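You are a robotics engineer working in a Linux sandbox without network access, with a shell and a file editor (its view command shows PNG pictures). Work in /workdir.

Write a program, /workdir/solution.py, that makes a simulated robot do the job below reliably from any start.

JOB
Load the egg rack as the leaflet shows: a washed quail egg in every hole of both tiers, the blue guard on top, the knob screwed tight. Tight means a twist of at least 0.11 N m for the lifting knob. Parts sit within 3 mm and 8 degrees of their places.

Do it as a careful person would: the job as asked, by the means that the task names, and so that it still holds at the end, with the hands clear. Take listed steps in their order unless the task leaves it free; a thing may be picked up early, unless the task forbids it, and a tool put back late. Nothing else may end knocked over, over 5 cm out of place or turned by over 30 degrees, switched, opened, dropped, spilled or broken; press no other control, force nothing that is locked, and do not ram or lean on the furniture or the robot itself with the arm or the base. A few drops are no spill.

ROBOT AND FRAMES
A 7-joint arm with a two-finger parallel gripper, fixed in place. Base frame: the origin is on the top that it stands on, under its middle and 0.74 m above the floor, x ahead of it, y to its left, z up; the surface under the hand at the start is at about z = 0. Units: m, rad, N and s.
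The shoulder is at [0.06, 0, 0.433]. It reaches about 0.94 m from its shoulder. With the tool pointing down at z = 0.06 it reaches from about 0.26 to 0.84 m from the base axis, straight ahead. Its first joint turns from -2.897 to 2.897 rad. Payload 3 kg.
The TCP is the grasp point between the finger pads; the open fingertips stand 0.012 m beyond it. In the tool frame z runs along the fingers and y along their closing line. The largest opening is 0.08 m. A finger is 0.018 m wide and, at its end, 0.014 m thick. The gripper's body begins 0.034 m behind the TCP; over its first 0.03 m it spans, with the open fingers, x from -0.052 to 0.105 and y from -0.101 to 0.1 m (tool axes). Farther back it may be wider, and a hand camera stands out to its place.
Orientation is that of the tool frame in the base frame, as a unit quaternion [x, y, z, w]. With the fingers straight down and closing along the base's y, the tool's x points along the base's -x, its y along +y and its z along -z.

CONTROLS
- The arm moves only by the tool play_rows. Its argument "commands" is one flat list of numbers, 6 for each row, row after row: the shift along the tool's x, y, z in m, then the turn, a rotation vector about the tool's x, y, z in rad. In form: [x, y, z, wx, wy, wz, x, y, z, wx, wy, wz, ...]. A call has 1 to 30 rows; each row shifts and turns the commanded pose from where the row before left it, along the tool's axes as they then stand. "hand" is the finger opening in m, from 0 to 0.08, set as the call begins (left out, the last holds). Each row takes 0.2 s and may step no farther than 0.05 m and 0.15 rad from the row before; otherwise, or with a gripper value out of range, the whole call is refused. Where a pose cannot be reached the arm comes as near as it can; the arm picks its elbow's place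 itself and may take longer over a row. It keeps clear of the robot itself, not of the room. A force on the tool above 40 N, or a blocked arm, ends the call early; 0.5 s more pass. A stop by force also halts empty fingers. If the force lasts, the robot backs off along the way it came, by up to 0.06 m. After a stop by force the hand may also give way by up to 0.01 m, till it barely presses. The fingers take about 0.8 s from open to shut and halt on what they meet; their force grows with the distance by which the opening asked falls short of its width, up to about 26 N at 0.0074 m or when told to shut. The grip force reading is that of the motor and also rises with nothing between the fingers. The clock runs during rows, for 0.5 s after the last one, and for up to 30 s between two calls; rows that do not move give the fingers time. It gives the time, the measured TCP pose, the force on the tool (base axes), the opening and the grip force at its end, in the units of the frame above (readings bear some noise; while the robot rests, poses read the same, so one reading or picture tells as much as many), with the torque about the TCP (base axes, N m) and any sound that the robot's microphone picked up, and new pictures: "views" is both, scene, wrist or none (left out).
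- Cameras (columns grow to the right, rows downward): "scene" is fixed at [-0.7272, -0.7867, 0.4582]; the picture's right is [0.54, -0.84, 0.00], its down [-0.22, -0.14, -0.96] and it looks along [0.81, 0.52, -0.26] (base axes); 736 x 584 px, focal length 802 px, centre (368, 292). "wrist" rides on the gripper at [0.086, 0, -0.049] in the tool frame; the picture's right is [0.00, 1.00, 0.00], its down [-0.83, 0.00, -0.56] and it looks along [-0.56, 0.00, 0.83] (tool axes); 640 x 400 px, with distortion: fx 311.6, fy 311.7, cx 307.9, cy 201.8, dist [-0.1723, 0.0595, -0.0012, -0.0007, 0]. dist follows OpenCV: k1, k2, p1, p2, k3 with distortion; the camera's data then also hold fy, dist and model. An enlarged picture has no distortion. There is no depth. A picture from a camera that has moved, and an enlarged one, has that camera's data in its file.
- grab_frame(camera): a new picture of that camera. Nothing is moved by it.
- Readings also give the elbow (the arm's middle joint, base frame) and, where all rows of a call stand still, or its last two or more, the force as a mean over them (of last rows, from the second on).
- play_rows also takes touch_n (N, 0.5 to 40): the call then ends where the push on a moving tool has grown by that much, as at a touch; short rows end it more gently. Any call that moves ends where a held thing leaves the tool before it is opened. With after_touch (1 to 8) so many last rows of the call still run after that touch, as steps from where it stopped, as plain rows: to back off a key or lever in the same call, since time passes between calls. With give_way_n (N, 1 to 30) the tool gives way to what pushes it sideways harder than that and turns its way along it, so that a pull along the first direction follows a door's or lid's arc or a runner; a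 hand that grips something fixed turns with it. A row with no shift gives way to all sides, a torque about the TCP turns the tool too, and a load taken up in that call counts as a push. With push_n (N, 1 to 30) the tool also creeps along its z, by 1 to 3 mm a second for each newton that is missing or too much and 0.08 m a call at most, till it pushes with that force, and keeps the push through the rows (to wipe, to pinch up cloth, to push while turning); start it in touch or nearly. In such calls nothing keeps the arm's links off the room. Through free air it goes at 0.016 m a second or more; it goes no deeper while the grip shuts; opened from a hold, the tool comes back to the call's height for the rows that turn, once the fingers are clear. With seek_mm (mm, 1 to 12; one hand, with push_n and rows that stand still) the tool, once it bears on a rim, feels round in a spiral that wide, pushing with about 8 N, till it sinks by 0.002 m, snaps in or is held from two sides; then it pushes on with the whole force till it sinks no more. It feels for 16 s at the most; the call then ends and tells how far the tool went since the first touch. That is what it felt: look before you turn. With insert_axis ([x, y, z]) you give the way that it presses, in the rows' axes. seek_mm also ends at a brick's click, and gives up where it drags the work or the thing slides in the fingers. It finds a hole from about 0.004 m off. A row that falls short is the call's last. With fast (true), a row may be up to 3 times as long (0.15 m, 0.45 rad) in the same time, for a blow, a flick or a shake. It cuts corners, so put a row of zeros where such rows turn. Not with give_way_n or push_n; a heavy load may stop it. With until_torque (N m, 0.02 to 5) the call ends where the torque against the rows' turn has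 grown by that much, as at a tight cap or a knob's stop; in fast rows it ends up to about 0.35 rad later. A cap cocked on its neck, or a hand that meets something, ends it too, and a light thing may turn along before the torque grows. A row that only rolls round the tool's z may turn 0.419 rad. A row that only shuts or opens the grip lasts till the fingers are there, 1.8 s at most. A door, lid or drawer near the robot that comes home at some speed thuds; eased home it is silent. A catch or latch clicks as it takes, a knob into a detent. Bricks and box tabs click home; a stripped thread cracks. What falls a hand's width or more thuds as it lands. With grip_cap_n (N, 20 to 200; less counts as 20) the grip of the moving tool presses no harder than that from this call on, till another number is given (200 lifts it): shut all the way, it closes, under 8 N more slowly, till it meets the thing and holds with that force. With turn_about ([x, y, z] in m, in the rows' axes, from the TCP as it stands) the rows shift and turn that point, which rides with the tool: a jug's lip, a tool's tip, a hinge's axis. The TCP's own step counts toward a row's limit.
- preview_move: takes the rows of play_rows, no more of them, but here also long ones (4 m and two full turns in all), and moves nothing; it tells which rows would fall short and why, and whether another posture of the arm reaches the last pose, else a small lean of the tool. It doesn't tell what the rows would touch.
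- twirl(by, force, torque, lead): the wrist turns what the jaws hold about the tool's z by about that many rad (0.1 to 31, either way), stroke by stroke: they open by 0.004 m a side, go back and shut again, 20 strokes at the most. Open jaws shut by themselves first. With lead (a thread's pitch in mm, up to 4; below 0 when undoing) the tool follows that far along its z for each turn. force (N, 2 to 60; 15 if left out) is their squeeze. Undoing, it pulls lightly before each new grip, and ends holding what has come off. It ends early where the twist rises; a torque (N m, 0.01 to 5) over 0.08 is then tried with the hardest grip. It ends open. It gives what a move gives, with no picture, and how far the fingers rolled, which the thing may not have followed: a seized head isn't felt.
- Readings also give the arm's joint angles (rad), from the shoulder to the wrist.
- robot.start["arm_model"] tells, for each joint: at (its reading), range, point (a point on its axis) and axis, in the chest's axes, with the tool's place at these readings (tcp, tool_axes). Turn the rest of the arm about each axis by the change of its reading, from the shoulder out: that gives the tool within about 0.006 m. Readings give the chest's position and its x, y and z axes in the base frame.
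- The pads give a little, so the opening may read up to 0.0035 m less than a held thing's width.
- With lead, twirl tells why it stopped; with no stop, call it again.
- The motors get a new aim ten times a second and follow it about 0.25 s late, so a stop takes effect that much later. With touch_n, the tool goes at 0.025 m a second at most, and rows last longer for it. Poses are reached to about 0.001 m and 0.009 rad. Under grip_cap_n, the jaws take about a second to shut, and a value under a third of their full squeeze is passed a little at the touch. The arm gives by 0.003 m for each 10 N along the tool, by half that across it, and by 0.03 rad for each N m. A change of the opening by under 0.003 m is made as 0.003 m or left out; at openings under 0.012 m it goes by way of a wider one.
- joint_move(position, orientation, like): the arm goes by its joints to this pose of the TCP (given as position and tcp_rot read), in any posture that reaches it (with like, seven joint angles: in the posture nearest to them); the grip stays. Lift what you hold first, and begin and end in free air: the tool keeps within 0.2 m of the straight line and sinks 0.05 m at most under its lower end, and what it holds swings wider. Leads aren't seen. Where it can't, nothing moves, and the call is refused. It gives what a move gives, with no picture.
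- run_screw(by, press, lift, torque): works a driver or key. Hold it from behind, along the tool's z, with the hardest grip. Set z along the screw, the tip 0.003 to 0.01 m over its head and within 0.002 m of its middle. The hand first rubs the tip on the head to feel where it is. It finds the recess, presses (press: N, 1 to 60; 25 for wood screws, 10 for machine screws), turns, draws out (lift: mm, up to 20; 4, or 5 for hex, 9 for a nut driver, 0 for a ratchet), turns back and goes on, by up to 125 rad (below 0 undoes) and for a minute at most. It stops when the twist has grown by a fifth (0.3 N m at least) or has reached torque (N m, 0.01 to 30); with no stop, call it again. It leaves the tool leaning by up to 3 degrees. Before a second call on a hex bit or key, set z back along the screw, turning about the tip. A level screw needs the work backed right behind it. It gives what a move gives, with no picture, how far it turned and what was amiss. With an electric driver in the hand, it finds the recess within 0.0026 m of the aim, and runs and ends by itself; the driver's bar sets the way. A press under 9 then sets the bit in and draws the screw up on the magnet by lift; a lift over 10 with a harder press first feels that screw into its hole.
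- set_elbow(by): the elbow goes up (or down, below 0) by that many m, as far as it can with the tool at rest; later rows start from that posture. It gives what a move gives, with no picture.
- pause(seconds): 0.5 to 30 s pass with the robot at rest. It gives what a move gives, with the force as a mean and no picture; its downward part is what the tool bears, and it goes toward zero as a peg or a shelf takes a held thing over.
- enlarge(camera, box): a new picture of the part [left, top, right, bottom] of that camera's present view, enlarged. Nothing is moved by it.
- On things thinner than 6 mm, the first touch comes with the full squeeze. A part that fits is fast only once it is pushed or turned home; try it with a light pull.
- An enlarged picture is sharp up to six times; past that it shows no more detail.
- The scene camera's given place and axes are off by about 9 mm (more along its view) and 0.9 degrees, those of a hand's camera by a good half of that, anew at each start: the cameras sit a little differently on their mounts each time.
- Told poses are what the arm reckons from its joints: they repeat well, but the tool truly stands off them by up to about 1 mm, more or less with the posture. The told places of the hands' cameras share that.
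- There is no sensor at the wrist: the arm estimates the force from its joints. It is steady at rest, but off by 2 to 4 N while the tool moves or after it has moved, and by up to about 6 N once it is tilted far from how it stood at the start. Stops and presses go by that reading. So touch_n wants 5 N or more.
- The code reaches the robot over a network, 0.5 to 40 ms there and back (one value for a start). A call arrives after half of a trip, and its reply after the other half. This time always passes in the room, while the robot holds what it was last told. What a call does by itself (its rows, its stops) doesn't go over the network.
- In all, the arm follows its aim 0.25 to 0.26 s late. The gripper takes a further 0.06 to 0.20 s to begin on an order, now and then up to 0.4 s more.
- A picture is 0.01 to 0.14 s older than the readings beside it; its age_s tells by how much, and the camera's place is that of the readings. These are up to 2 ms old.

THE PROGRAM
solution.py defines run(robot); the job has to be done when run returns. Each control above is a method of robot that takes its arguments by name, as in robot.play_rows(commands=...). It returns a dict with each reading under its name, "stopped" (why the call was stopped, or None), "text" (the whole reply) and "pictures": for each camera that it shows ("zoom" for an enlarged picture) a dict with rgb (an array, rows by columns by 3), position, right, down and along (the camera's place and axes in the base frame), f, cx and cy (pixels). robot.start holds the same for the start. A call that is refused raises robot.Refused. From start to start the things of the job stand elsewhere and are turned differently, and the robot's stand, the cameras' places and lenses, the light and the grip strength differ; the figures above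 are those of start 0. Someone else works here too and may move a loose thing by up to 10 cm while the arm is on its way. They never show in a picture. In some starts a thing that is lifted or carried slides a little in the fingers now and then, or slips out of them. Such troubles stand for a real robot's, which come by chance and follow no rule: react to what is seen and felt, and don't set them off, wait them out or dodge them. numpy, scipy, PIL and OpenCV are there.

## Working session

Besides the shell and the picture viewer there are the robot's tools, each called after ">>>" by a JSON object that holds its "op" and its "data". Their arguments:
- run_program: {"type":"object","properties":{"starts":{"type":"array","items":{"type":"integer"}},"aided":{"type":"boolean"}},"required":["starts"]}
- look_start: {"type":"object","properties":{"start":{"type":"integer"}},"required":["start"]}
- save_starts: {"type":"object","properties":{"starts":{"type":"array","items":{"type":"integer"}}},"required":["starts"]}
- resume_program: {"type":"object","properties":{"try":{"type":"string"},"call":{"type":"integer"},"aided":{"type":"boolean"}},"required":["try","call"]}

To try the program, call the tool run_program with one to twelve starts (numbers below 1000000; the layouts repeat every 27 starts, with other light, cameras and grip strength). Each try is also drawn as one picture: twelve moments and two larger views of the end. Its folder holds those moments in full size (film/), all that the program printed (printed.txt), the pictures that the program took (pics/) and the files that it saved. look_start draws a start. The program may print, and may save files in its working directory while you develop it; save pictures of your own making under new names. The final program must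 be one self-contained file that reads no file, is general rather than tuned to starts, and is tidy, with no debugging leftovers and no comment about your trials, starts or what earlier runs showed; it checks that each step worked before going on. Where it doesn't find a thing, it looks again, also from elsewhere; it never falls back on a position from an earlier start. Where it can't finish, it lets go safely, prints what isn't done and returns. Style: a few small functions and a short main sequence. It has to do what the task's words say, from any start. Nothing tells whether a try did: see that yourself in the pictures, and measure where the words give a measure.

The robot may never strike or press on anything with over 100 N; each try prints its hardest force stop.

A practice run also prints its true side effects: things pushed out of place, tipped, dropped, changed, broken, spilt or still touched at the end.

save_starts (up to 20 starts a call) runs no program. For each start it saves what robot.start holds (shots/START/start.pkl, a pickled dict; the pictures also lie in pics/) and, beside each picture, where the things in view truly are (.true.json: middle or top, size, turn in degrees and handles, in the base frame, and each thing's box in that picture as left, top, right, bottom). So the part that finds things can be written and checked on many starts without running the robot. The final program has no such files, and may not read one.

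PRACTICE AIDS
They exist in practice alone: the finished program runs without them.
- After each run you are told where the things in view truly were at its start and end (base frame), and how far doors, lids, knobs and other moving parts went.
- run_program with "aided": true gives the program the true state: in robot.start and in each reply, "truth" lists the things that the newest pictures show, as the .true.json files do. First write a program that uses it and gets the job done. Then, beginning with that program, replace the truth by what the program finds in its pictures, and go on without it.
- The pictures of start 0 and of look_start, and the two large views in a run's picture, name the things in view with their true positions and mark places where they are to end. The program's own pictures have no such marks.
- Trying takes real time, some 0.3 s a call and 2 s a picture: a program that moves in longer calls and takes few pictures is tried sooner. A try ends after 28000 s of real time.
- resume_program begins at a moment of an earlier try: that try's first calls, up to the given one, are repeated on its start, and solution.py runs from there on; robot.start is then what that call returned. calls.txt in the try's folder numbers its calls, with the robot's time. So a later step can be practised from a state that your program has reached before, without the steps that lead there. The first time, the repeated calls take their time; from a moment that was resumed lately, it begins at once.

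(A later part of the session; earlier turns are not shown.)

>>> {"op": "resume_program", "data": {"try": "116_start416", "call": 782, "aided": true}}

```text
start 416: the program ran to its end; ended at 1008 s after 5 calls; force stops 0; side effects: none; picture: runs/120_start416/film.png
truly, at the start (base frame, m): egg rack foot middle [0.339, -0.141, 0.067], turned -33.0 degrees; egg tier middle [0.134, -0.2, 0.027], turned -141.0 degrees; washed quail egg middle [0.454, 0.151, 0.03], turned -135.0 degrees; washed quail egg middle [0.417, 0.114, 0.03], turned -45.0 degrees; washed quail egg middle [0.381, 0.078, 0.03], turned 45.0 degrees; washed quail egg middle [0.344, 0.041, 0.03], turned 135.0 degrees; washed quail egg middle [0.491, 0.114, 0.03], turned -135.0 degrees; washed quail egg middle [0.454, 0.078, 0.03], turned -45.0 degrees; egg tier middle [0.01, -0.301, 0.027], turned -141.0 degrees; washed quail egg middle [0.417, 0.041, 0.03], turned 45.0 degrees; washed quail egg middle [0.38, 0.004, 0.03], turned 135.0 degrees; washed quail egg middle [0.527, 0.078, 0.03], turned -135.0 degrees; washed quail egg middle [0.491, 0.041, 0.03], turned -45.0 degrees; washed quail egg middle [0.454, 0.004, 0.03], turned 45.0 degrees; washed quail egg middle [0.417, -0.033, 0.03], turned 135.0 degrees; orange spacer middle [0.125, -0.352, 0.018], turned 159.0 degrees
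truly, at the end (base frame, m): egg rack foot middle [0.339, -0.14, 0.067], turned -31.0 degrees; egg tier middle [0.339, -0.14, 0.089], turned -91.0 degrees; washed quail egg middle [0.339, -0.095, 0.036], turned 152.0 degrees; washed quail egg middle [0.3, -0.117, 0.085], turned -24.0 degrees; washed quail egg middle [0.299, -0.117, 0.035], turned 157.0 degrees; egg tier middle [0.339, -0.141, 0.041], turned -150.0 degrees; washed quail egg middle [0.379, -0.118, 0.035], turned 23.0 degrees; washed quail egg middle [0.34, -0.095, 0.084], turned -103.0 degrees; washed quail egg middle [0.379, -0.118, 0.085], turned -114.0 degrees; blue egg guard middle [0.339, -0.14, 0.114], turned -92.0 degrees; lifting knob middle [0.339, -0.14, 0.137], turned -162.0 degrees; green egg board middle [0.439, 0.055, 0.016], turned -135.0 degrees
eggs seen 12 tilts [0, 1, 1, 0, 1, 1, 1, 2, 1, 3, 1, 1] radius mm [45.0, 47.0]
others {('egg tier', 0.089, 0), ('lifting knob', 0.137, 0), ('blue egg gua', 0.114, 0), ('egg tier', 0.041, 0)}
```

>>> {"op": "resume_program", "data": {"try": "116_start419", "call": 825, "aided": true}}

```text
start 419: the program ran to its end; ended at 1031 s after 5 calls; force stops 0; side effects: none; picture: runs/121_start419/film.png
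truly, at the start (base frame, m): egg rack foot middle [0.37, 0.111, 0.067], turned -7.0 degrees; egg tier middle [0.225, -0.078, 0.027], turned -92.0 degrees; washed quail egg middle [0.214, 0.428, 0.03], turned -90.0 degrees; washed quail egg middle [0.214, 0.376, 0.03], turned 0.0 degrees; washed quail egg middle [0.214, 0.324, 0.03], turned 90.0 degrees; washed quail egg middle [0.214, 0.272, 0.03], turned 180.0 degrees; washed quail egg middle [0.266, 0.428, 0.03], turned -90.0 degrees; washed quail egg middle [0.266, 0.376, 0.03], turned 0.0 degrees; egg tier middle [0.221, -0.238, 0.027], turned -92.0 degrees; washed quail egg middle [0.266, 0.324, 0.03], turned 90.0 degrees; washed quail egg middle [0.266, 0.272, 0.03], turned 180.0 degrees; washed quail egg middle [0.318, 0.428, 0.03], turned -90.0 degrees; washed quail egg middle [0.318, 0.376, 0.03], turned 0.0 degrees; washed quail egg middle [0.318, 0.324, 0.03], turned 90.0 degrees; washed quail egg middle [0.318, 0.272, 0.03], turned 180.0 degrees; orange spacer middle [0.336, -0.192, 0.018], turned -43.0 degrees
truly, at the end (base frame, m): egg rack foot middle [0.368, 0.124, 0.067], turned -5.0 degrees; egg tier middle [0.368, 0.124, 0.089], turned -6.0 degrees; washed quail egg middle [0.388, 0.082, 0.036], turned -148.0 degrees; washed quail egg middle [0.394, 0.162, 0.036], turned -21.0 degrees; washed quail egg middle [0.342, 0.086, 0.036], turned -55.0 degrees; washed quail egg middle [0.341, 0.087, 0.084], turned 30.0 degrees; washed quail egg middle [0.322, 0.129, 0.084], turned 76.0 degrees; egg tier middle [0.368, 0.124, 0.041], turned 56.0 degrees; washed quail egg middle [0.322, 0.127, 0.036], turned 175.0 degrees; washed quail egg middle [0.348, 0.165, 0.036], turned 174.0 degrees; washed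 quail egg middle [0.349, 0.166, 0.085], turned -67.0 degrees; washed quail egg middle [0.387, 0.082, 0.084], turned -19.0 degrees; washed quail egg middle [0.395, 0.162, 0.084], turned 71.0 degrees; blue egg guard middle [0.368, 0.124, 0.114], turned -64.0 degrees; lifting knob middle [0.368, 0.124, 0.137], turned -97.0 degrees; green egg board middle [0.27, 0.35, 0.016], turned -90.0 degrees
eggs seen 12 tilts [4, 4, 1, 3, 3, 2, 1, 1, 2, 1, 2, 1] radius mm [45.3, 46.6]
others {('egg tier', 0.041, 0), ('egg tier', 0.089, 0), ('lifting knob', 0.137, 0), ('blue egg gua', 0.114, 0)}
```

>>> {"op": "resume_program", "data": {"try": "116_start421", "call": 698, "aided": true}}

```text
start 421: the program ran to its end; ended at 915 s after 5 calls; force stops 0; side effects: none; picture: runs/122_start421/film.png
truly, at the start (base frame, m): egg rack foot middle [0.299, -0.135, 0.067], turned -64.0 degrees; egg tier middle [0.11, -0.22, 0.027], turned -130.0 degrees; washed quail egg middle [0.466, 0.162, 0.03], turned -136.0 degrees; washed quail egg middle [0.429, 0.126, 0.03], turned -46.0 degrees; washed quail egg middle [0.392, 0.089, 0.03], turned 44.0 degrees; washed quail egg middle [0.354, 0.053, 0.03], turned 134.0 degrees; washed quail egg middle [0.502, 0.125, 0.03], turned -136.0 degrees; washed quail egg middle [0.465, 0.088, 0.03], turned -46.0 degrees; egg tier middle [0.006, -0.342, 0.027], turned -130.0 degrees; washed quail egg middle [0.428, 0.052, 0.03], turned 44.0 degrees; washed quail egg middle [0.391, 0.016, 0.03], turned 134.0 degrees; washed quail egg middle [0.539, 0.087, 0.03], turned -136.0 degrees; washed quail egg middle [0.501, 0.051, 0.03], turned -46.0 degrees; washed quail egg middle [0.464, 0.015, 0.03], turned 44.0 degrees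; washed quail egg middle [0.427, -0.021, 0.03], turned 134.0 degrees; orange spacer middle [0.099, -0.398, 0.018], turned -3.0 degrees
truly, at the end (base frame, m): egg rack foot middle [0.33, -0.152, 0.067], turned -63.0 degrees; egg tier middle [0.33, -0.152, 0.089], turned -125.0 degrees; washed quail egg middle [0.285, -0.147, 0.035], turned -16.0 degrees; washed quail egg middle [0.376, -0.157, 0.036], turned -51.0 degrees; washed quail egg middle [0.312, -0.11, 0.035], turned -58.0 degrees; egg tier middle [0.33, -0.152, 0.041], turned -7.0 degrees; washed quail egg middle [0.358, -0.115, 0.036], turned 39.0 degrees; washed quail egg middle [0.285, -0.148, 0.084], turned -40.0 degrees; washed quail egg middle [0.311, -0.11, 0.084], turned -40.0 degrees; washed quail egg middle [0.357, -0.114, 0.085], turned 84.0 degrees; washed quail egg middle [0.376, -0.156, 0.084], turned 141.0 degrees; blue egg guard middle [0.331, -0.152, 0.114], turned -125.0 degrees; lifting knob middle [0.33, -0.152, 0.137], turned 19.0 degrees; green egg board middle [0.449, 0.067, 0.016], turned -136.0 degrees
eggs seen 12 tilts [2, 1, 1, 1, 3, 3, 1, 2, 2, 1, 1, 0] radius mm [45.2, 46.6]
others {('egg tier', 0.041, 0), ('lifting knob', 0.137, 0), ('blue egg gua', 0.114, 0), ('egg tier', 0.089, 0)}
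```

>>> {"op": "resume_program", "data": {"try": "116_start423", "call": 850, "aided": true}}

```text
start 423: the program ran to its end; ended at 1120 s after 7 calls; force stops 0; side effects: none; picture: runs/123_start423/film.png
truly, at the start (base frame, m): egg rack foot middle [0.391, 0.221, 0.067], turned -108.0 degrees; egg tier middle [0.255, 0.033, 0.027], turned -94.0 degrees; washed quail egg middle [0.212, 0.534, 0.03], turned -90.0 degrees; washed quail egg middle [0.213, 0.482, 0.03], turned 0.0 degrees; washed quail egg middle [0.213, 0.43, 0.03], turned 90.0 degrees; washed quail egg middle [0.214, 0.378, 0.03], turned -180.0 degrees; washed quail egg middle [0.264, 0.535, 0.03], turned -90.0 degrees; washed quail egg middle [0.265, 0.483, 0.03], turned 0.0 degrees; egg tier middle [0.243, -0.126, 0.027], turned -94.0 degrees; washed quail egg middle [0.265, 0.431, 0.03], turned 90.0 degrees; washed quail egg middle [0.266, 0.379, 0.03], turned -180.0 degrees; washed quail egg middle [0.316, 0.535, 0.03], turned -90.0 degrees; washed quail egg middle [0.317, 0.483, 0.03], turned 0.0 degrees; washed quail egg middle [0.317, 0.431, 0.03], turned 90.0 degrees; washed quail egg middle [0.318, 0.379, 0.03], turned -180.0 degrees; orange spacer middle [0.342, -0.104, 0.018], turned -87.0 degrees
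truly, at the end (base frame, m): egg rack foot middle [0.391, 0.221, 0.067], turned -108.0 degrees; egg tier middle [0.391, 0.221, 0.089], turned -50.0 degrees; washed quail egg middle [0.404, 0.266, 0.036], turned 91.0 degrees; washed quail egg middle [0.436, 0.232, 0.035], turned 2.0 degrees; washed quail egg middle [0.36, 0.255, 0.036], turned 136.0 degrees; washed quail egg middle [0.378, 0.178, 0.036], turned 45.0 degrees; washed quail egg middle [0.346, 0.213, 0.084], turned 28.0 degrees; washed quail egg middle [0.376, 0.178, 0.085], turned -69.0 degrees; egg tier middle [0.391, 0.222, 0.041], turned 13.0 degrees; washed quail egg middle [0.422, 0.188, 0.035], turned 49.0 degrees; washed quail egg middle [0.346, 0.211, 0.035], turned -83.0 degrees; washed quail egg middle [0.436, 0.229, 0.085], turned -81.0 degrees; washed quail egg middle [0.407, 0.264, 0.085], turned 21.0 degrees; washed quail egg middle [0.421, 0.186, 0.084], turned -97.0 degrees; washed quail egg middle [0.361, 0.256, 0.084], turned 118.0 degrees; blue egg guard middle [0.391, 0.221, 0.114], turned -49.0 degrees
eggs seen 12 tilts [1, 1, 1, 1, 0, 2, 2, 1, 3, 3, 1, 1] radius mm [44.9, 46.8]
others {('egg tier', 0.041, 0), ('blue egg gua', 0.114, 0), ('egg tier', 0.089, 0), ('lifting knob', 0.137, 0)}
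```

```bash
cd /workdir && cp dev/final_f.py solution.py
```

```text
(no output)
```

```bash
cd /workdir && cp dev/check_end.py solution.py
```

```text
(no output)
```

>>> {"op": "resume_program", "data": {"try": "116_start426", "call": 790, "aided": true}}

```text
start 426: the program ran to its end; ended at 974 s after 5 calls; force stops 0; side effects: none; picture: runs/124_start426/film.png
truly, at the start (base frame, m): egg rack foot middle [0.327, 0.331, 0.067], turned 162.0 degrees; egg tier middle [0.256, 0.127, 0.027], turned -90.0 degrees; washed quail egg middle [0.214, 0.642, 0.03], turned -91.0 degrees; washed quail egg middle [0.213, 0.59, 0.03], turned -1.0 degrees; washed quail egg middle [0.212, 0.538, 0.03], turned 89.0 degrees; washed quail egg middle [0.211, 0.486, 0.03], turned 179.0 degrees; washed quail egg middle [0.266, 0.641, 0.03], turned -91.0 degrees; washed quail egg middle [0.265, 0.589, 0.03], turned -1.0 degrees; egg tier middle [0.256, -0.033, 0.027], turned -90.0 degrees; washed quail egg middle [0.264, 0.537, 0.03], turned 89.0 degrees; washed quail egg middle [0.263, 0.485, 0.03], turned 179.0 degrees; washed quail egg middle [0.318, 0.64, 0.03], turned -91.0 degrees; washed quail egg middle [0.317, 0.588, 0.03], turned -1.0 degrees; washed quail egg middle [0.316, 0.536, 0.03], turned 89.0 degrees; washed quail egg middle [0.315, 0.484, 0.03], turned 179.0 degrees; orange spacer middle [0.413, -0.012, 0.018], turned 109.0 degrees
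truly, at the end (base frame, m): egg rack foot middle [0.326, 0.331, 0.067], turned 164.0 degrees; egg tier middle [0.326, 0.331, 0.041], turned -19.0 degrees; washed quail egg middle [0.292, 0.299, 0.084], turned 110.0 degrees; washed quail egg middle [0.361, 0.361, 0.036], turned -10.0 degrees; washed quail egg middle [0.282, 0.346, 0.035], turned 157.0 degrees; washed quail egg middle [0.317, 0.376, 0.036], turned 14.0 degrees; egg tier middle [0.326, 0.33, 0.089], turned -17.0 degrees; washed quail egg middle [0.291, 0.3, 0.036], turned 169.0 degrees; washed quail egg middle [0.316, 0.375, 0.084], turned -30.0 degrees; washed quail egg middle [0.282, 0.344, 0.084], turned -161.0 degrees; washed quail egg middle [0.36, 0.362, 0.085], turned 74.0 degrees; blue egg guard middle [0.326, 0.33, 0.114], turned -78.0 degrees; lifting knob middle [0.326, 0.331, 0.137], turned 174.0 degrees; green egg board middle [0.268, 0.563, 0.016], turned -91.0 degrees
eggs seen 12 tilts [1, 4, 1, 1, 2, 0, 1, 2, 1, 0, 1, 2] radius mm [45.1, 46.8]
others {('egg tier', 0.041, 0), ('lifting knob', 0.137, 0), ('blue egg gua', 0.114, 0), ('egg tier', 0.089, 0), ('orange space', 0.065, 0)}
```

>>> {"op": "resume_program", "data": {"try": "116_start429", "call": 800, "aided": true}}

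```text
start 429: the program ran to its end; ended at 1050 s after 7 calls; force stops 0; side effects: none; picture: runs/125_start429/film.png
truly, at the start (base frame, m): egg rack foot middle [0.302, 0.219, 0.067], turned 96.0 degrees; egg tier middle [0.246, 0.03, 0.027], turned -87.0 degrees; washed quail egg middle [0.214, 0.528, 0.03], turned -90.0 degrees; washed quail egg middle [0.214, 0.476, 0.03], turned 0.0 degrees; washed quail egg middle [0.214, 0.424, 0.03], turned 90.0 degrees; washed quail egg middle [0.214, 0.372, 0.03], turned 180.0 degrees; washed quail egg middle [0.266, 0.528, 0.03], turned -90.0 degrees; washed quail egg middle [0.266, 0.476, 0.03], turned 0.0 degrees; egg tier middle [0.255, -0.13, 0.027], turned -87.0 degrees; washed quail egg middle [0.266, 0.424, 0.03], turned 90.0 degrees; washed quail egg middle [0.266, 0.372, 0.03], turned 180.0 degrees; washed quail egg middle [0.318, 0.528, 0.03], turned -90.0 degrees; washed quail egg middle [0.318, 0.476, 0.03], turned 0.0 degrees; washed quail egg middle [0.318, 0.424, 0.03], turned 90.0 degrees; washed quail egg middle [0.318, 0.372, 0.03], turned 180.0 degrees; orange spacer middle [0.371, -0.148, 0.018], turned 180.0 degrees
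truly, at the end (base frame, m): egg rack foot middle [0.302, 0.218, 0.067], turned 96.0 degrees; egg tier middle [0.302, 0.218, 0.089], turned -85.0 degrees; washed quail egg middle [0.264, 0.192, 0.084], turned 136.0 degrees; washed quail egg middle [0.298, 0.264, 0.035], turned -32.0 degrees; washed quail egg middle [0.26, 0.238, 0.035], turned 148.0 degrees; washed quail egg middle [0.305, 0.173, 0.036], turned 64.0 degrees; washed quail egg middle [0.306, 0.173, 0.084], turned 81.0 degrees; washed quail egg middle [0.343, 0.199, 0.036], turned -26.0 degrees; egg tier middle [0.302, 0.219, 0.041], turned -26.0 degrees; washed quail egg middle [0.34, 0.245, 0.036], turned 170.0 degrees; washed quail egg middle [0.264, 0.192, 0.036], turned -60.0 degrees; washed quail egg middle [0.339, 0.245, 0.084], turned -52.0 degrees; washed quail egg middle [0.298, 0.264, 0.085], turned 6.0 degrees; washed quail egg middle [0.26, 0.237, 0.085], turned -175.0 degrees; washed quail egg middle [0.344, 0.199, 0.085], turned 168.0 degrees; blue egg guard middle [0.302, 0.219, 0.114], turned 154.0 degrees
eggs seen 12 tilts [0, 0, 4, 4, 0, 2, 0, 3, 1, 3, 3, 0] radius mm [45.1, 46.6]
others {('egg tier', 0.089, 0), ('lifting knob', 0.137, 0), ('egg tier', 0.041, 0), ('blue egg gua', 0.114, 0), ('orange space', 0.065, 0)}
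```

>>> {"op": "resume_program", "data": {"try": "116_start433", "call": 655, "aided": true}}

```text
start 433: the program ran to its end; ended at 876 s after 7 calls; force stops 0; side effects: none; picture: runs/126_start433/film.png
truly, at the start (base frame, m): egg rack foot middle [0.35, 0.132, 0.067], turned -82.0 degrees; egg tier middle [0.221, -0.054, 0.027], turned -89.0 degrees; washed quail egg middle [0.214, 0.428, 0.03], turned -90.0 degrees; washed quail egg middle [0.214, 0.376, 0.03], turned 0.0 degrees; washed quail egg middle [0.214, 0.324, 0.03], turned 90.0 degrees; washed quail egg middle [0.214, 0.272, 0.03], turned 180.0 degrees; washed quail egg middle [0.266, 0.428, 0.03], turned -90.0 degrees; washed quail egg middle [0.266, 0.376, 0.03], turned 0.0 degrees; egg tier middle [0.223, -0.214, 0.027], turned -89.0 degrees; washed quail egg middle [0.266, 0.324, 0.03], turned 90.0 degrees; washed quail egg middle [0.266, 0.272, 0.03], turned 180.0 degrees; washed quail egg middle [0.318, 0.428, 0.03], turned -90.0 degrees; washed quail egg middle [0.318, 0.376, 0.03], turned 0.0 degrees; washed quail egg middle [0.318, 0.324, 0.03], turned 90.0 degrees; washed quail egg middle [0.318, 0.272, 0.03], turned 180.0 degrees; orange spacer middle [0.407, -0.135, 0.018], turned -89.0 degrees
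truly, at the end (base frame, m): egg rack foot middle [0.35, 0.132, 0.067], turned -81.0 degrees; egg tier middle [0.35, 0.132, 0.089], turned -23.0 degrees; washed quail egg middle [0.313, 0.105, 0.036], turned 142.0 degrees; washed quail egg middle [0.355, 0.086, 0.035], turned -74.0 degrees; washed quail egg middle [0.308, 0.151, 0.035], turned 149.0 degrees; washed quail egg middle [0.356, 0.086, 0.084], turned 63.0 degrees; washed quail egg middle [0.392, 0.113, 0.036], turned -117.0 degrees; washed quail egg middle [0.346, 0.178, 0.035], turned 11.0 degrees; egg tier middle [0.35, 0.132, 0.041], turned -24.0 degrees; washed quail egg middle [0.387, 0.159, 0.035], turned 58.0 degrees; washed quail egg middle [0.313, 0.104, 0.084], turned 107.0 degrees; washed quail egg middle [0.393, 0.114, 0.085], turned -65.0 degrees; washed quail egg middle [0.345, 0.178, 0.085], turned 50.0 degrees; washed quail egg middle [0.308, 0.15, 0.084], turned -170.0 degrees; washed quail egg middle [0.387, 0.16, 0.085], turned -11.0 degrees; blue egg guard middle [0.35, 0.132, 0.114], turned -22.0 degrees
eggs seen 12 tilts [1, 2, 0, 0, 1, 1, 1, 1, 3, 2, 1, 1] radius mm [45.7, 46.6]
others {('egg tier', 0.089, 0), ('egg tier', 0.041, 0), ('orange space', 0.065, 0), ('lifting knob', 0.137, 0), ('blue egg gua', 0.114, 0)}
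```

```bash
cd /workdir && cp dev/final_f.py solution.py && cmp solution.py runs/116_start433/solution.py && echo restored
```

```text
restored
```

```bash
cd /workdir && grep -n "^def \|^class \|    def " solution.py | awk -F: '{printf "%s:%s | ", $1, $2}' | cut -c1-6000; echo; sed -n '/^def run/,$p' solution.py; ls runs/116_start410/pics | head -8; ls runs/116_start410/pics | wc -l; cat runs/116_start410/pics/$(ls runs/116_start410/pics | grep json | sed -n 5p) | head -c 600
```

```text
26:class Trouble(Exception) | 30:class Lost(Trouble) | 36:def frame(position=(0, 0, 0), turn=(0, 0, 0)) | 43:def upright(xy, z, yaw=0.0) | 47:def shifted(pose, shift) | 51:def nudged(pose, step) | 56:def apply(pose, points) | 60:def unit(vector) | 64:def yaw_of(pose) | 68:def tilt_of(pose) | 72:def angle_between(a, b) | 76:def apart(a, b) | 81:def polar(radius, angle, z=0.0) | 85:def wrapped(angle, period=2 * np.pi) | 103:def line(a, b, count=8) | 108:def polygon(corners, count=8) | 112:def circle(radius, z, count, eye=None, side=0, middle=(0, 0, 0)) | 120:def flanks(radius, low, high, eye) | 129:def disc_outline(name, height) | 132:    def outline(eye) | 139:def lathed(rings) | 145:def silhouette(pieces, eye) | 149:    def flat(points) | 170:def turned_outline(pieces, radius, z) | 175:def on_shell(directions) | 180:def egg_outline(eye) | 187:def post_outline(eye, low) | 201:def rack_shape(parts) | 208:    def outline(eye) | 225:def tray_shape(name, size, top, rim) | 234:def on_leaflet(across, up) | 239:def leaflet_outline(eye) | 246:def pads_outline(eye) | 254:def column(radius, low, high, xy=(0, 0)) | 260:def balls(points, radius) | 265:def disc_bulk(radius, height) | 272:class Shape | 287:    def opening(self) | 291:    def radius(self) | 294:    def underside(self, pose) | 297: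    def resting(self, spot, turn) | 325:class Thing | 330:    def middle(self) | 333:    def bulk(self) | 337:def finger_boxes(opening) | 348:class View | 351:    def __init__(self, picture, arm, mount) | 362:    def pixels(self, points, camera=None) | 371:    def scale(self, point) | 375:    def hide(self, points) | 378:    def sample(self, image, pixels) | 381:    def smoothed(self, sigma) | 384:    def from_above(self, grid, z) | 391:    def strokes(self, shape, pose) | 400:    def edges(self, shape, pose, window) | 426:def matches(shape, poses, view, blur=0.0003) | 441:def scan(shape, poses, views, blur) | 446:def fit(shape, pose, views, ways=LEVEL, windows=FINE) | 453:        def misses(step) | 463:def best_of(fits) | 467:def speckles(view, pose, directions, turns=NO_TURN) | 478:def skin_of(view, pose) | 486:def agreement(skin, view, pose, turns=NO_TURN) | 495:def rolled(pose, turn) | 500:def follow_speckles(skin, view, pose, most=28) | 509:def far_rolls(skin, views, pose) | 519:def likeness(skin, views, pose) | 525:def round_about(pose, span, axes=np.eye(3)[ | 531:def any_way_up(shape, spot, view) | 541:def propped_up(shape, pose, view) | 548:def outline_scores(shape, view, grid, yaws) | 571:def blot_scores(shape, view, grid) | 584:def search(shape, views, middle, span, cell, count=1, yaws=None, taken=()) | 605:def sight_pads(view, error) | 615:def sight_disc(disc, views) | 626:def calibrate(arm, disc, views, wide_views) | 633:    def misses(x) | 676:def attitude(yaw, lean) | 681:def from_stand(points) | 686:def told_pose(reply) | 690:def box_gaps(tools, boxes, bulk) | 697:def ball_gaps(centres, radii, bulk) | 703:def joint_rates(tools, pivots, axes) | 708:class Arm | 711:    def __init__(self, robot) | 721:    def note(self, reply) | 726:    def strays(self, joints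, offsets) | 730:    def forward(self, joints) | 742:    def inverse(self, goals, joints, rounds, ease=1.0) | 756:    def links(self, joints) | 765:    def shoulder_gaps(self, joints) | 775:    def rows(self, pose, goals, step) | 786:    def reaches(self, goals) | 790:    def move(self, *goals, step=0.03, **options) | 798:    def roll(self, shift, angle, step, **options) | 804:    def grip(self, opening, **options) | 807:    def rest(self) | 810:    def rise(self) | 813:    def swing(self, joints, halvings=3) | 827:class Planner | 830:    def __init__(self, arm, things, opening, load, whim) | 836:    def hand_risk(self, tools) | 848:    def arm_risk(self, joints) | 856:    def working_risk(self, joints) | 861:    def rate(self, ways, guesses=POSTURES) | 886:    def clear(self, first, last) | 898:    def way_up(self, joints) | 905:    def route(self, goal) | 930:def find(shape, views, middle, span, cell=0.002, count=1, besides=(), yaws=None, taken=()) | 938:class Bench | 941:    def __init__(self, robot) | 956:    def planner(self, opening=None, without=None) | 961:    def aside(self, most) | 965:    def travel(self, posture) | 975:    def check(self, stopped) | 979:    def picture(self, thing=None, margin=0.0, masked=True) | 999:    def face(self, point, distances, turns, ray=(0, 0, 1)) | 1011:    def views_round(self, thing, height, stations, margin=0.012) | 1021:    def fan(self) | 1029:    def overview(self, point) | 1036:    def look_down(self, point) | 1041:    def get_bearings(self) | 1070:    def spot_rack(self, views) | 1074:    def refit_scenery(self, views) | 1078:    def take_stock(self) | 1098:    def ground(self, part, others) | 1104:    def measure_rack(self) | 1120:    def check_rack(self) | 1126:    def sight(self, thing) | 1154:    def measure_held(self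) | 1173:    def seek_on_post(self, shape, low) | 1184:    def in_slot(self, slot) | 1187:    def mount_part(self, part) | 1194:    def unmount(self, part) | 1199:    def inspect(self, part) | 1230:def grasp_on(shape, turn, lean, offset=0.0) | 1237:def raised_for(part, grasp) | 1245:def endwise(grip) | 1250:def misfit(shape, grip, opening) | 1255:def overturn(shape, grip) | 1261:def awkward(part) | 1268:def backed(tool, distance) | 1272:def picking_way(part, grasp) | 1282:def rate_picking(bench, part, grasps) | 1288:def placing_way(shape, place, grip) | 1297:def places_for(bench, shape, slot) | 1303:def rate_placing(bench, shape, slot, grip, without=None) | 1308:def choose_grasp(bench, parts, slot, leans) | 1330:def choose_rescue(bench, part) | 1344:def pick(bench, parts, slot, leans) | 1375:def tier_nudge(bench) | 1381:def bring(bench, slot) | 1411:def lower(bench, place) | 1429:def screwing_way(rack, turn, sweep=0.0) | 1435:def stroke(bench, angle, step, **until) | 1453:def strokes(bench, turn, angles, step, **until) | 1467:def screw(bench) | 1493:def let_go(bench, place) | 150

def run(robot):
    bench = Bench(robot)
    try:
        persist(bench, Bench.get_bearings)
        persist(bench, Bench.take_stock)
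        persist(bench, make_room)
        persist(bench, put_on, TIER, LOWER_SEAT * UP, (45, 0))
        fill_tier(bench, LOWER_SEAT, (10, 20, 30, 45))
        persist(bench, put_on, SPACER, SPACER_SEAT * UP, (45, 15, 0))
        persist(bench, put_on, TIER, UPPER_SEAT * UP, (45, 0))
        fill_tier(bench, UPPER_SEAT, (0, 10, 20, 30, 45))
        persist(bench, put_on, GUARD, GUARD_SEAT * UP, (0,))
        persist(bench, put_on, KNOB, (KNOB_SEAT + THREAD_LENGTH) * UP, (0, 40))
        persist(bench, screw)
        print("The rack is loaded and its knob is tight.")
    except Trouble as trouble:
        missing = [f"put on {count} x {shape.name}" for shape, count in Counter(bench.wanted).items()]
        print(f"Not finished: {trouble}. Still to do:", ", ".join([*missing, "screw the knob tight."]))
    try:
        persist(bench, stand_back)
    except Trouble as trouble:
        print(f"The hand is not clear: {trouble}.")
000_scene.json
000_scene.png
000_wrist.json
000_wrist.png
004_wrist.json
004_wrist.png
008_wrist.json
008_wrist.png
296
{"position": [0.3197, -0.0006, 0.5687], "right": [0.0009, 1.0, -0.0024], "down": [0.9425, -0.0, 0.334], "along": [0.334, -0.0025, -0.9425], "f": 311.6, "cx": 307.9, "cy": 201.8, "fy": 311.7, "dist": [-0.1723, 0.0595, -0.0012, -0.0007, 0], "model": "radial", "age_s": 0.073}
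```

```bash
cd /workdir && for s in 410 412 414 416 419 421 423 426 429 433; do echo "== $s $(awk '{c[$4]++} END{for(k in c) printf "%s=%d ", k, c[k]}' runs/116_start$s/calls.txt)"; done; head -5 runs/116_start410/calls.txt; cat dev/around.py
```

```text
== 410 preview_move=25 joint_move=228 grab_frame=13 pause=154 enlarge=133 play_rows=306 
== 412 preview_move=18 joint_move=183 grab_frame=10 pause=111 enlarge=100 play_rows=241 
== 414 preview_move=18 joint_move=189 grab_frame=10 pause=111 enlarge=100 play_rows=242 
== 416 preview_move=21 joint_move=231 grab_frame=10 pause=132 enlarge=118 play_rows=271 
== 419 preview_move=22 joint_move=223 grab_frame=11 pause=149 enlarge=133 play_rows=288 
== 421 preview_move=18 joint_move=189 grab_frame=12 pause=123 enlarge=109 play_rows=248 
== 423 preview_move=24 joint_move=239 grab_frame=10 pause=147 enlarge=131 play_rows=300 
== 426 preview_move=21 joint_move=225 grab_frame=10 pause=139 enlarge=125 play_rows=271 
== 429 preview_move=23 joint_move=223 grab_frame=13 pause=138 enlarge=119 play_rows=285 
== 433 preview_move=18 joint_move=176 grab_frame=10 pause=111 enlarge=100 play_rows=241 
1 1.2 s play_rows
2 3.8 s joint_move
3 4.8 s pause
4 4.8 s grab_frame
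5 6.7 s joint_move
import sys,glob,os
from PIL import Image, ImageDraw
# for each (run, first extra wide picture index): the 3 pictures before and the 3 from it on
rows=[]
for a in sys.argv[1:]:
    run,idx=a.split(':'); idx=int(idx)
    ps=sorted(glob.glob('/workdir/runs/%s/pics/*.png'%run),key=lambda p:int(os.path.basename(p).split('_')[0]))
    wide=[k for k,p in enumerate(ps) if p.endswith('wrist.png')][1:]
    k=wide[idx]; rows.append((run,ps[k-3:k+3]))
W,H=320,200
im=Image.new('RGB',(6*W,len(rows)*H))
for r,(run,ps) in enumerate(rows):
    for c,p in enumerate(ps):
        q=Image.open(p).convert('RGB'); q.thumbnail((W,H)); ImageDraw.Draw(q).text((3,3),run[-3:]+' '+os.path.basename(p),fill=(255,255,0)); im.paste(q,(c*W,r*H))
im.save('/workdir/v/a.png')
```

```bash
cd /workdir && for s in 410 412 419 421 429; do echo "== $s: $(ls runs/116_start$s/pics | grep wrist.png | sort -n | tr '\n' ' ')"; done; sed -n '1120,1228p;1344,1428p;1493,1700p' solution.py
```

```text
== 410: 000_wrist.png 004_wrist.png 008_wrist.png 011_wrist.png 015_wrist.png 018_wrist.png 057_wrist.png 060_wrist.png 064_wrist.png 067_wrist.png 770_wrist.png 773_wrist.png 776_wrist.png 915_wrist.png 
== 412: 000_wrist.png 004_wrist.png 008_wrist.png 011_wrist.png 015_wrist.png 018_wrist.png 060_wrist.png 063_wrist.png 067_wrist.png 071_wrist.png 717_wrist.png 
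== 419: 000_wrist.png 004_wrist.png 008_wrist.png 011_wrist.png 015_wrist.png 018_wrist.png 057_wrist.png 060_wrist.png 064_wrist.png 068_wrist.png 098_wrist.png 882_wrist.png 
== 421: 000_wrist.png 004_wrist.png 008_wrist.png 011_wrist.png 015_wrist.png 018_wrist.png 056_wrist.png 059_wrist.png 063_wrist.png 067_wrist.png 105_wrist.png 132_wrist.png 752_wrist.png 
== 429: 000_wrist.png 005_wrist.png 008_wrist.png 012_wrist.png 015_wrist.png 019_wrist.png 077_wrist.png 080_wrist.png 084_wrist.png 088_wrist.png 714_wrist.png 718_wrist.png 721_wrist.png 857_wrist.png 
    def check_rack(self):
        """Measure the rack from where the hand is. If it has moved far, it is sought anew."""
        if self.sight(self.rack) > 0.004:
            self.measure_rack()
            raise Trouble("the rack is not where it was")

    def sight(self, thing):
        """Measure a thing that stands in front of the camera. Gives how far it is from where it was thought."""
        view, shape, was = self.picture(thing, 0.025), thing.shape, thing.middle()
        spot, guesses = np.r_[was[:2], shape.underside(thing.pose)], [thing.pose]
        for pose in search(shape, [view], was, 0.014, 0.001, 1, [yaw_of(thing.pose)] if thing is self.rack else None):
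            spot[:2], turn = pose[:2, 3], wrapped(yaw_of(pose) - yaw_of(thing.pose), shape.period or 1e-9)
            guesses.append(nudged(thing.pose, np.r_[spot[:2] - was[:2], 0, turn * UP]))
        ways = LEVEL[:2] if thing is self.rack and not self.mounted else LEVEL
        pose, match = best_of(fit(shape, scan(shape, round_about(guess, 0.006), [view], 0.0005), [view], ways)
                              for guess in guesses)
        if shape.tilts:
            pose, match = best_of([(pose, match + 0.05), any_way_up(shape, spot, view)])
        elif shape in (TIER, GUARD) and match < 0.75:
            pose, match = best_of([(pose, match + 0.05), propped_up(shape, pose, view)])
        elif thing is self.rack and self.mounted and match < 0.75:
            turned = scan(shape, [pose @ frame(turn=yaw * DEG * UP) for yaw in range(-30, 30, 2)], [view], 0.0007)
            pose, match = best_of([(pose, match + 0.02), fit(shape, turned, [view])])
        if match < (0.6 if shape.tilts else FAIR_MATCH):
            return np.inf
        if thing.skin:
            followed, score = follow_speckles(thing.skin, view, pose)
            if score > SAME_SPECKLES and matches(EGG, [followed], view)[0] > match - 0.04:
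                pose = followed
        elif shape is EGG:
            thing.skin = skin_of(view, pose)
        thing.pose = pose
        return np.linalg.norm(thing.middle() - was)

    def measure_held(self):
        """See how the part lies in the fingers: it may have slid along the pads, or swung round them."""
        shape, guess = self.held.shape, self.arm.pose @ self.held.pose
        view = self.picture(Thing(shape, guess), 0.014, masked=False)
        along, across = view.tool[:3, [0, 2]].T, view.tool[:3, 1]
        ways = np.vstack([np.c_[0.003 * along, 0 * along], np.r_[0, 0, 0, 0.02 * across]])
        ways = ANY_WAY if shape.period else ways[:2] if shape is EGG else ways
        near = scan(shape, round_about(guess, 0.004, along), [view], 0.0003)
        far = scan(shape, [shifted(view.tool @ frame(PAD, (0, swing * DEG, 0)) @ frame(-PAD) @ self.held.pose,
                                   slide * UP + drift * np.cross(across, UP))
                           for swing in ([0] if shape is EGG else range(-18, 19, 3))
                           for slide in np.arange(-0.016, 0.004, 0.0015)
                           for drift in np.arange(-0.008, 0.009, 0.002)], [view], 0.0005)
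        near, far = fit(shape, near, [view], ways, FINE[2:]), fit(shape, far, [view], ways)
        pose, match = near if near[1] > far[1] - 0.02 else far
        if match < FAIR_MATCH:
            raise Trouble("can't make out the " + shape.name + " in the hand")
        self.held.pose = inv(view.tool) @ pose

    def seek_on_post(self, shape, low):
        """The pose of a part that is on the post, at this height or above it; None if there is none."""
        heights = np.arange(low - 0.001, STUD_TOP + 0.002, 0.0015)
        poses = [self.rack.pose @ frame(z * UP, yaw * UP) for z in heights
                 for yaw in np.arange(0, shape.period or 1e-6, 4 * DEG)]
        stations = [(bearing, 0, 0.2) for bearing in (-60, 60, 0, 125, -125, 180)]
        views = list(islice(self.views_round(self.rack, heights.mean(), stations, 0.03), 2))
        if len(views) == 2:
            pose, match = fit(shape, scan(shape, poses, views, 0.0007), views, ANY_WAY, (0.003, 0.003) + FINE)
            return pose if match > 0.6 and pose[2, 3] > low - 0.003 else None

    def in_slot(self, slot):
        return next((part for part in self.mounted if np.linalg.norm(part.pose[:3, 3] - slot) < 0.01), None)

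    def mount_part(self, part):
        self.wanted.remove(part.shape)
        if part.shape.period:
            self.rack.pose = upright(self.rack.pose[:2, 3], 0.0, self.post_yaw)
        self.mounted.append(Thing(part.shape, inv(self.rack.pose) @ part.pose, part.skin))
        self.rack.shape = rack_shape(self.mounted)

    def unmount(self, part):
        self.wanted.append(part.shape)
        self.mounted.remove(part)
        self.rack.shape = rack_shape(self.mounted)

    def inspect(self, part):
        """The pose in which the camera finds a mounted part, from here or from elsewhere; None if it doesn't."""
        thing, views, poses = Thing(part.shape, self.rack.pose @ part.pose), [], []
        others = self.views_round(thing, 0.0, [(0, 22, 0.2), (-90, 15, 0.2), (90, 15, 0.2)])
        for view in chain([self.picture(thing, 0.01)], others):
            pose, match = fit(thing.shape, scan(thing.shape, round_about(thing.pose, 0.003), [view], 0.0005), [view])
            if match > FAIR_MATCH and apart(pose, thing.pose) < 0.005:
                if not part.skin:
                    return pose
                pose, score = follow_speckles(part.skin, view, pose)
                if score > SAME_SPECKLES and angle_between(pose, thing.pose) < 12 * DEG:
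                    return pose
                views.append(view)
                poses.append(pose)
        if len(views) < 2:
            return None
        return max(poses + far_rolls(part.skin, views, thing.pose), key=lambda pose: likeness(part.skin, views, pose))


# ---------------------------------------------------------------- handling

KNOB_TWIST = 0.25           # N m; well over what counts as tight, as the reading is rough
THREAD_LENGTH = 0.0053      # the knob meets its thread this far above its seat,
THREAD_TURN = 38.1          # and is tight after about this much of a turn
SWEEPS = (4.0, 2.0)         # of a stroke on the knob; few and quick strokes shake the eggs least
LAST_STROKE = 1.5           # the knob comes to its seat in this one, slowly
QUICK, SLOW = 0.4, 0.12     # the hand's roll in one row
EGG_TILTS = (2.8, 3.5, 4.5, 5.5)        # degrees allowed, round by round, with a margin for later shaking
ATTEMPTS = 10

def pick(bench, parts, slot, leans):
    arm, shape = bench.arm, parts[0].shape
    toppled = shape.tilts and parts[0].pose[2, 2] < 0.5
    part, grasp, posture = choose_rescue(bench, parts[0]) if toppled else choose_grasp(bench, parts, slot, leans)
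    bench.travel(posture)
    axis = part.pose[:3, 2]
    if bench.sight(part) > 0.02:
        raise Lost("the " + shape.name + " is not where it was")
    if axis @ part.pose[:3, 2] < np.cos(7 * DEG):
        raise Trouble("the " + shape.name + " lies another way than was thought")
    way = picking_way(part, grasp)
    if not arm.reaches(way):
        raise Trouble("the " + shape.name + " is out of reach")
    bench.check(arm.move(backed(way[2], 0.055), backed(way[2], 0.03), step=0.015, hand=shape.opening))
    if arm.move(way[2], step=0.005, touch_n=10) or np.linalg.norm((arm.pose - way[2])[:3, 3]) > 0.004:
        arm.move(way[1], way[0], step=0.015)
        raise Lost("the fingers don't get round the " + shape.name)
    grip = inv(arm.pose) @ part.pose
    grip[1, 3] -= apply(grip, shape.height / 2 * UP)[1]
    arm.grip(0.0, grip_cap_n=20 if shape is EGG else 200)
    if misfit(shape, grip, arm.opening) > 0.003:
        arm.grip(max(shape.opening, arm.opening + 0.006))
        arm.move(way[1], way[0], step=0.015)
        raise Lost("the fingers missed the " + shape.name)
    if part in bench.loose:
        bench.loose.remove(part)
        bench.taken_from = np.r_[part.middle()[:2], shape.underside(part.pose)]
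    bench.held = Thing(shape, grip, part.skin)
    bench.check(arm.move(*way[3:], step=0.015))


def tier_nudge(bench):
    """The small turn by which an egg, as it goes in, is to bring its tier back to the middle of its play."""
    astray = wrapped(bench.post_yaw - yaw_of(bench.rack.pose), SIXTH)
    return np.copysign(np.clip(abs(astray) - 1.5 * DEG, 0, 1.2 * DEG), astray)


def bring(bench, slot):
    """Carry the held part over its slot, and measure it and the rack there. Gives its place."""
    arm, shape = bench.arm, bench.held.shape
    costs, postures = rate_placing(bench, shape, slot, bench.held.pose)
    k = costs.argmin()
    if not np.isfinite(costs[k]):
        set_down(bench)
        raise Trouble("there is no clear way to put the " + shape.name + " on")
    if shape is TIER:
        above = arm.forward(postures[k][None])[0][0]
        bench.face(apply(bench.rack.pose, 0.12 * UP), (0.17, 0.2, 0.24), [shifted(above, -above[:3, 3])])
    else:
        bench.travel(postures[k])
    try:
        bench.check_rack()
    except Trouble:
        if not bench.mounted and room_for_rack(bench).any():
            set_down(bench)
            make_room(bench)
        raise
    if shape is TIER:
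        bench.travel(postures[k])
    elif shape is EGG:
        bench.rack.pose = bench.rack.pose @ frame(turn=tier_nudge(bench) * UP)
    bench.measure_held()
    if awkward(bench.held):
        raise Trouble("the " + shape.name + " has slid in the fingers")
    return places_for(bench, shape, slot)[k]


def lower(bench, place):
    """Set the held part down in its place. Where it can be pressed home, it has to be felt to bear."""
    arm, shape = bench.arm, bench.held.shape
    above, _, seat, *_ = placing_way(shape, place, bench.held.pose)
    home = place @ inv(bench.held.pose)
    near = shifted(home, (0.008 if shape is EGG else STUD_TOP + 0.008 - place[2, 3]) * UP)
    bench.check(arm.move(above, step=0.01) or arm.move(near, step=0.015))
    press = 0.0005 if shape is EGG or seat[2, 3] > home[2, 3] + 0.001 else 0.0045
    for _ in range(1 if shape is EGG else 2):
        arm.move(shifted(seat, -press * UP), step=0.004, touch_n=8)
        if shape is KNOB and arm.pose[2, 3] > seat[2, 3] + 0.003:
            arm.note(bench.robot.play_rows(commands=[0.0] * 30, push_n=8, seek_mm=2))
        if -0.003 < arm.pose[2, 3] - seat[2, 3] < (0.0015 if shape is EGG and bench.attempt < 2 else 0.003):
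            return
    arm.move(shifted(arm.pose, (above[2, 3] - arm.pose[2, 3]) * UP), step=0.008)
    raise Trouble("the " + shape.name + " does not come to rest in its place")


def let_go(bench, place):
    arm, part = bench.arm, bench.held
    way = placing_way(part.shape, place, inv(arm.pose) @ place)
    arm.grip(part.shape.opening)
    bench.held = None
    bench.mount_part(Thing(part.shape, place, part.skin))
    bench.check(arm.move(way[3], step=0.005) or arm.move(*way[4:]))


def confirm(bench, part):
    """Check that a part sits in its place, and give its pose. One that doesn't is wanted again."""
    pose = bench.inspect(part)
    if pose is None:
        with suppress(Trouble):
            bench.measure_rack()
        pose = bench.inspect(part)
    if pose is None:
        bench.unmount(part)
        raise Lost("can't see the " + part.shape.name + " in its place")
    return pose


def take_out(bench, egg, pose, leans):
    """Lift an egg out of its hole again."""
    bench.unmount(egg)
    try:
        pick(bench, [Thing(EGG, pose, egg.skin)], egg.pose[:3, 3], (*leans, -10, -25))
    finally:
        if not bench.held:
            bench.mount_part(Thing(EGG, bench.rack.pose @ egg.pose, egg.skin))


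def free_spots(bench, shape):
    """Spots of the tray with room for a part, the handiest first."""
    tray = bench.scenery[0]
    grid = apply(tray.pose, [(x, y, TRAY_TOP) for x, y in product(np.arange(-0.08, 0.09, 0.02), repeat=2)])
    room = ball_gaps(grid[:, None], shape.radius, np.vstack([thing.bulk() for thing in [tray, *bench.loose]]))
    handy = np.minimum(room, 0.04) - 0.1 * abs(np.linalg.norm(grid[:, :2] - SHOULDER, axis=1) - 0.4)
    return [grid[k] for k in np.argsort(-handy) if room[k] > 0.005]


def set_down(bench):
    """Stand an egg back where it came from, and another held part on the tray, as nearly upright as may be."""
    arm, shape, grip = bench.arm, bench.held.shape, bench.held.pose
    spots = (free_spots(bench, shape)[:6] if shape is not EGG else []) or [bench.taken_from]
    tip = (attitude(0, 0) if endwise(grip) else inv(grip) @ frame(turn=(0, overturn(shape, grip), 0))) @ grip
    places = list(product(spots, YAWS[::2]))
    ways = [picking_way(Thing(shape, shape.resting(spot, frame(turn=yaw * UP) @ tip)), inv(grip))[::-1]
            for spot, yaw in places]
    costs, postures = bench.planner(shape.opening).rate(ways)
    k = costs.argmin()
    if not np.isfinite(costs[k]):
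        raise Trouble("there is no clear way to set the " + shape.name + " down")
    bench.travel(postures[k])
    bench.check(arm.move(*ways[k][1:3], step=0.015))
    arm.move(shifted(ways[k][3], -0.001 * UP), step=0.004, touch_n=8)
    arm.grip(shape.opening)
    bench.loose.append(Thing(shape, frame(places[k][0], places[k][1] * UP), bench.held.skin))
    bench.held = None
    bench.check(arm.move(*ways[k][4:], step=0.015))


def room_for_rack(bench):
    """A short shift that gives the rack room toward the arm, its plate and the leaflet, and keeps off the rest."""
    tray, board, leaflet, _ = bench.scenery
    others = [thing.bulk()[:, :3] for thing in [*bench.loose, leaflet]]
    others += [apply(thing.pose, thing.shape.outline(None)[:, 0]) for thing in (tray, board)]
    lengths = np.r_[0, 0.015:0.11:0.01][:, None]
    shifts = polar(lengths, YAWS)
    spots = bench.rack.pose[:3, 3] + shifts
    gaps = np.linalg.norm(spots[:, :, None, :2] - np.vstack(others)[:, :2], axis=3).min(2)
    spare = np.minimum(np.linalg.norm(spots[..., :2] - SHOULDER, axis=2) - 0.305,
                       np.linalg.norm(from_stand(spots), axis=2) - 0.14)
    lack = np.maximum(0, -spare) + np.maximum(0, apply(inv(leaflet.pose), spots)[..., 0] + 0.13)
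    costs = 2 * lack + np.maximum(0, 0.02 - spare) + 0.2 * lengths + 1.2 * np.maximum(0, lengths - 0.035)
    costs[np.minimum.accumulate(gaps) < min(0.08, gaps[0, 0])] = np.inf
    return shifts.reshape(-1, 3)[costs.argmin()] * (lack[0, 0] > 0)


def carrying_way(grasp, shift):
    """From high above down to the rack's post, along with it, and back along the fingers."""
    before, lifted = backed(grasp, 0.08), shifted(grasp, 0.005 * UP)
    return [shifted(before, (TRAVEL_HEIGHT - before[2, 3]) * UP), before, grasp,
            lifted, shifted(lifted, shift), shifted(grasp, shift), backed(shifted(grasp, shift), 0.05)]


def feel_for_rack(bench, goal, opening):
    """Go gently to a goal at the rack, if that still stands where it stood. Tells whether the hand got there."""
    if bench.sight(bench.rack) > 0.003:
        raise Trouble("the rack is not where it was")
    return not bench.arm.move(goal, step=0.005, touch_n=10, hand=opening)


def make_room(bench):
    """Move the rack a little, if it stands where the arm can't work over it."""
    bench.measure_rack()
    arm, rack, shift = bench.arm, bench.rack, room_for_rack(bench)
    if not shift.any():
        return
    goal = shifted(rack.pose, shift)
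    ways = [carrying_way(rack.pose @ grasp_on(rack.shape, turn * SIXTH, 45 * DEG), shift) for turn in range(6)]
    costs, postures = bench.planner(0.035, without=rack).rate(ways)
    way = ways[costs.argmin()]
    if not np.isfinite(costs.min()):
        raise Trouble("there is no clear way to take the rack")
    bench.travel(postures[costs.argmin()])
    if feel_for_rack(bench, way[1], 0.08) and feel_for_rack(bench, way[2], 0.035):
        arm.grip(0.0, grip_cap_n=200)
        if abs(arm.opening - rack.shape.width) < 0.003 and not arm.move(*way[3:5], step=0.005):
            arm.move(way[5], step=0.002)
            rack.pose = goal
        arm.grip(0.035)
    bench.check(arm.move(backed(arm.pose, 0.08), step=0.015))
    bench.measure_rack()
    if apart(rack.pose, goal) > 0.012:
        raise Trouble("the rack has not come along")


def fetch(bench, shape, slot, leans):
    """Have a part of this shape in the hand, in a grip that will do."""
    if bench.held and bench.attempt in (3, 6):
        set_down(bench)
    for _ in range(3):
        if not bench.held:
            if not bench.stocked:
                bench.take_stock()
            pick(bench, [part for part in bench.loose if part.shape is shape], slot, leans)
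        if not awkward(bench.held):
            return
        set_down(bench)
    raise Trouble("can't get a good grip of the " + shape.name)


def check_post(bench, shape, slot, leans):
    """A missing part may have fallen onto the post: there it stays if it is home, or else is taken up again."""
    pose = bench.seek_on_post(shape, slot[2])
    if pose is None:
        return
    place = min(places_for(bench, shape, slot), key=lambda place: abs(place - pose).max())
    if np.linalg.norm((pose - place)[:3, 3]) < 0.002:
        bench.mount_part(Thing(shape, place))
    else:
        pick(bench, [Thing(shape, pose)], slot, leans)


def put_on(bench, shape, slot, leans):
    """Bring a part to its slot of the rack. The hand leans by one of these angles (degrees), at best the first."""
    if bench.attempt and not (bench.stocked or bench.held or bench.in_slot(slot) or shape is EGG):
        check_post(bench, shape, slot, leans)
    if not bench.in_slot(slot):
        fetch(bench, shape, slot, leans)
        place = bring(bench, slot)
        lower(bench, place)
        let_go(bench, place)
    return confirm(bench, bench.in_slot(slot))


def stand_egg(bench, slot, leans, limit):
    """Have an egg in a hole, askew by no more than the limit (degrees); later attempts allow a little more."""
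    if bench.in_slot(slot):
        bench.look_down(apply(bench.rack.pose, slot[2] * UP))
    pose = put_on(bench, EGG, slot, leans)
    if tilt_of(pose) > (limit + 0.5 * bench.attempt) * DEG:
        take_out(bench, bench.in_slot(slot), pose, leans)
        raise Trouble("the egg stood askew")


def recover(bench, trouble):
    """Note what a trouble means: a part may have left the fingers, or not be where it was."""
    arm = bench.arm
    arm.rest()
    dropped = bench.held and misfit(bench.held.shape, bench.held.pose, arm.opening) > 0.006
    if dropped:
        bench.held = None
    if dropped or isinstance(trouble, Lost):
        bench.stocked = False
    if not bench.held and arm.opening < 0.03:
        arm.grip(0.035)


def persist(bench, step, *arguments):
    """Do a step, and try again where it doesn't work."""
    for bench.attempt in range(ATTEMPTS):
        try:
            return step(bench, *arguments)
        except (Trouble, bench.robot.Refused) as trouble:
            recover(bench, trouble)
            reason = str(trouble)
    raise Trouble(reason)


def fill_tier(bench, level, leans):
    """Stand an egg in each hole, the nearest first. Further rounds right any that has been shaken askew."""
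    outward = np.arctan2(*(bench.rack.pose[:2, 3] - SHOULDER)[::-1])
    holes = round((outward - yaw_of(bench.rack.pose)) / SIXTH) + np.array([3, 4, 2, 5, 1, 0])
    for limit in EGG_TILTS:
        before = list(bench.mounted)
        for slot in polar(HOLE_CIRCLE, holes * SIXTH, level + EGG_IN_TIER):
            persist(bench, stand_egg, slot, leans, limit)
        if bench.mounted == before:
            return


def stand_back(bench):
    """Put down what the hand still holds, and take the hand out of the way."""
    if bench.held:
        set_down(bench)
    if bench.rack:
```

```bash
cd /workdir && python3 - <<'E'
import glob,os
from PIL import Image, ImageDraw
rows=[]
for run,n in [('410',770),('419',98),('421',105),('421',132),('429',714)]:
    ps=sorted([p for p in glob.glob(f'runs/116_start{run}/pics/*.png') if 'scene' not in p],key=lambda p:int(os.path.basename(p).split('_')[0]))
    k=[int(os.path.basename(p).split('_')[0]) for p in ps].index(n)
    rows.append((run,ps[k-3:k+5]))
W,H=250,210
im=Image.new('RGB',(8*W,len(rows)*H))
for r,(run,ps) in enumerate(rows):
    for c,p in enumerate(ps):
        q=Image.open(p).convert('RGB'); q.thumbnail((W,H)); ImageDraw.Draw(q).text((3,3),run+' '+os.path.basename(p),fill=(255,255,0)); im.paste(q,(c*W,r*H))
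im.save('v/a.png')
E
```

```text
(no output)
```

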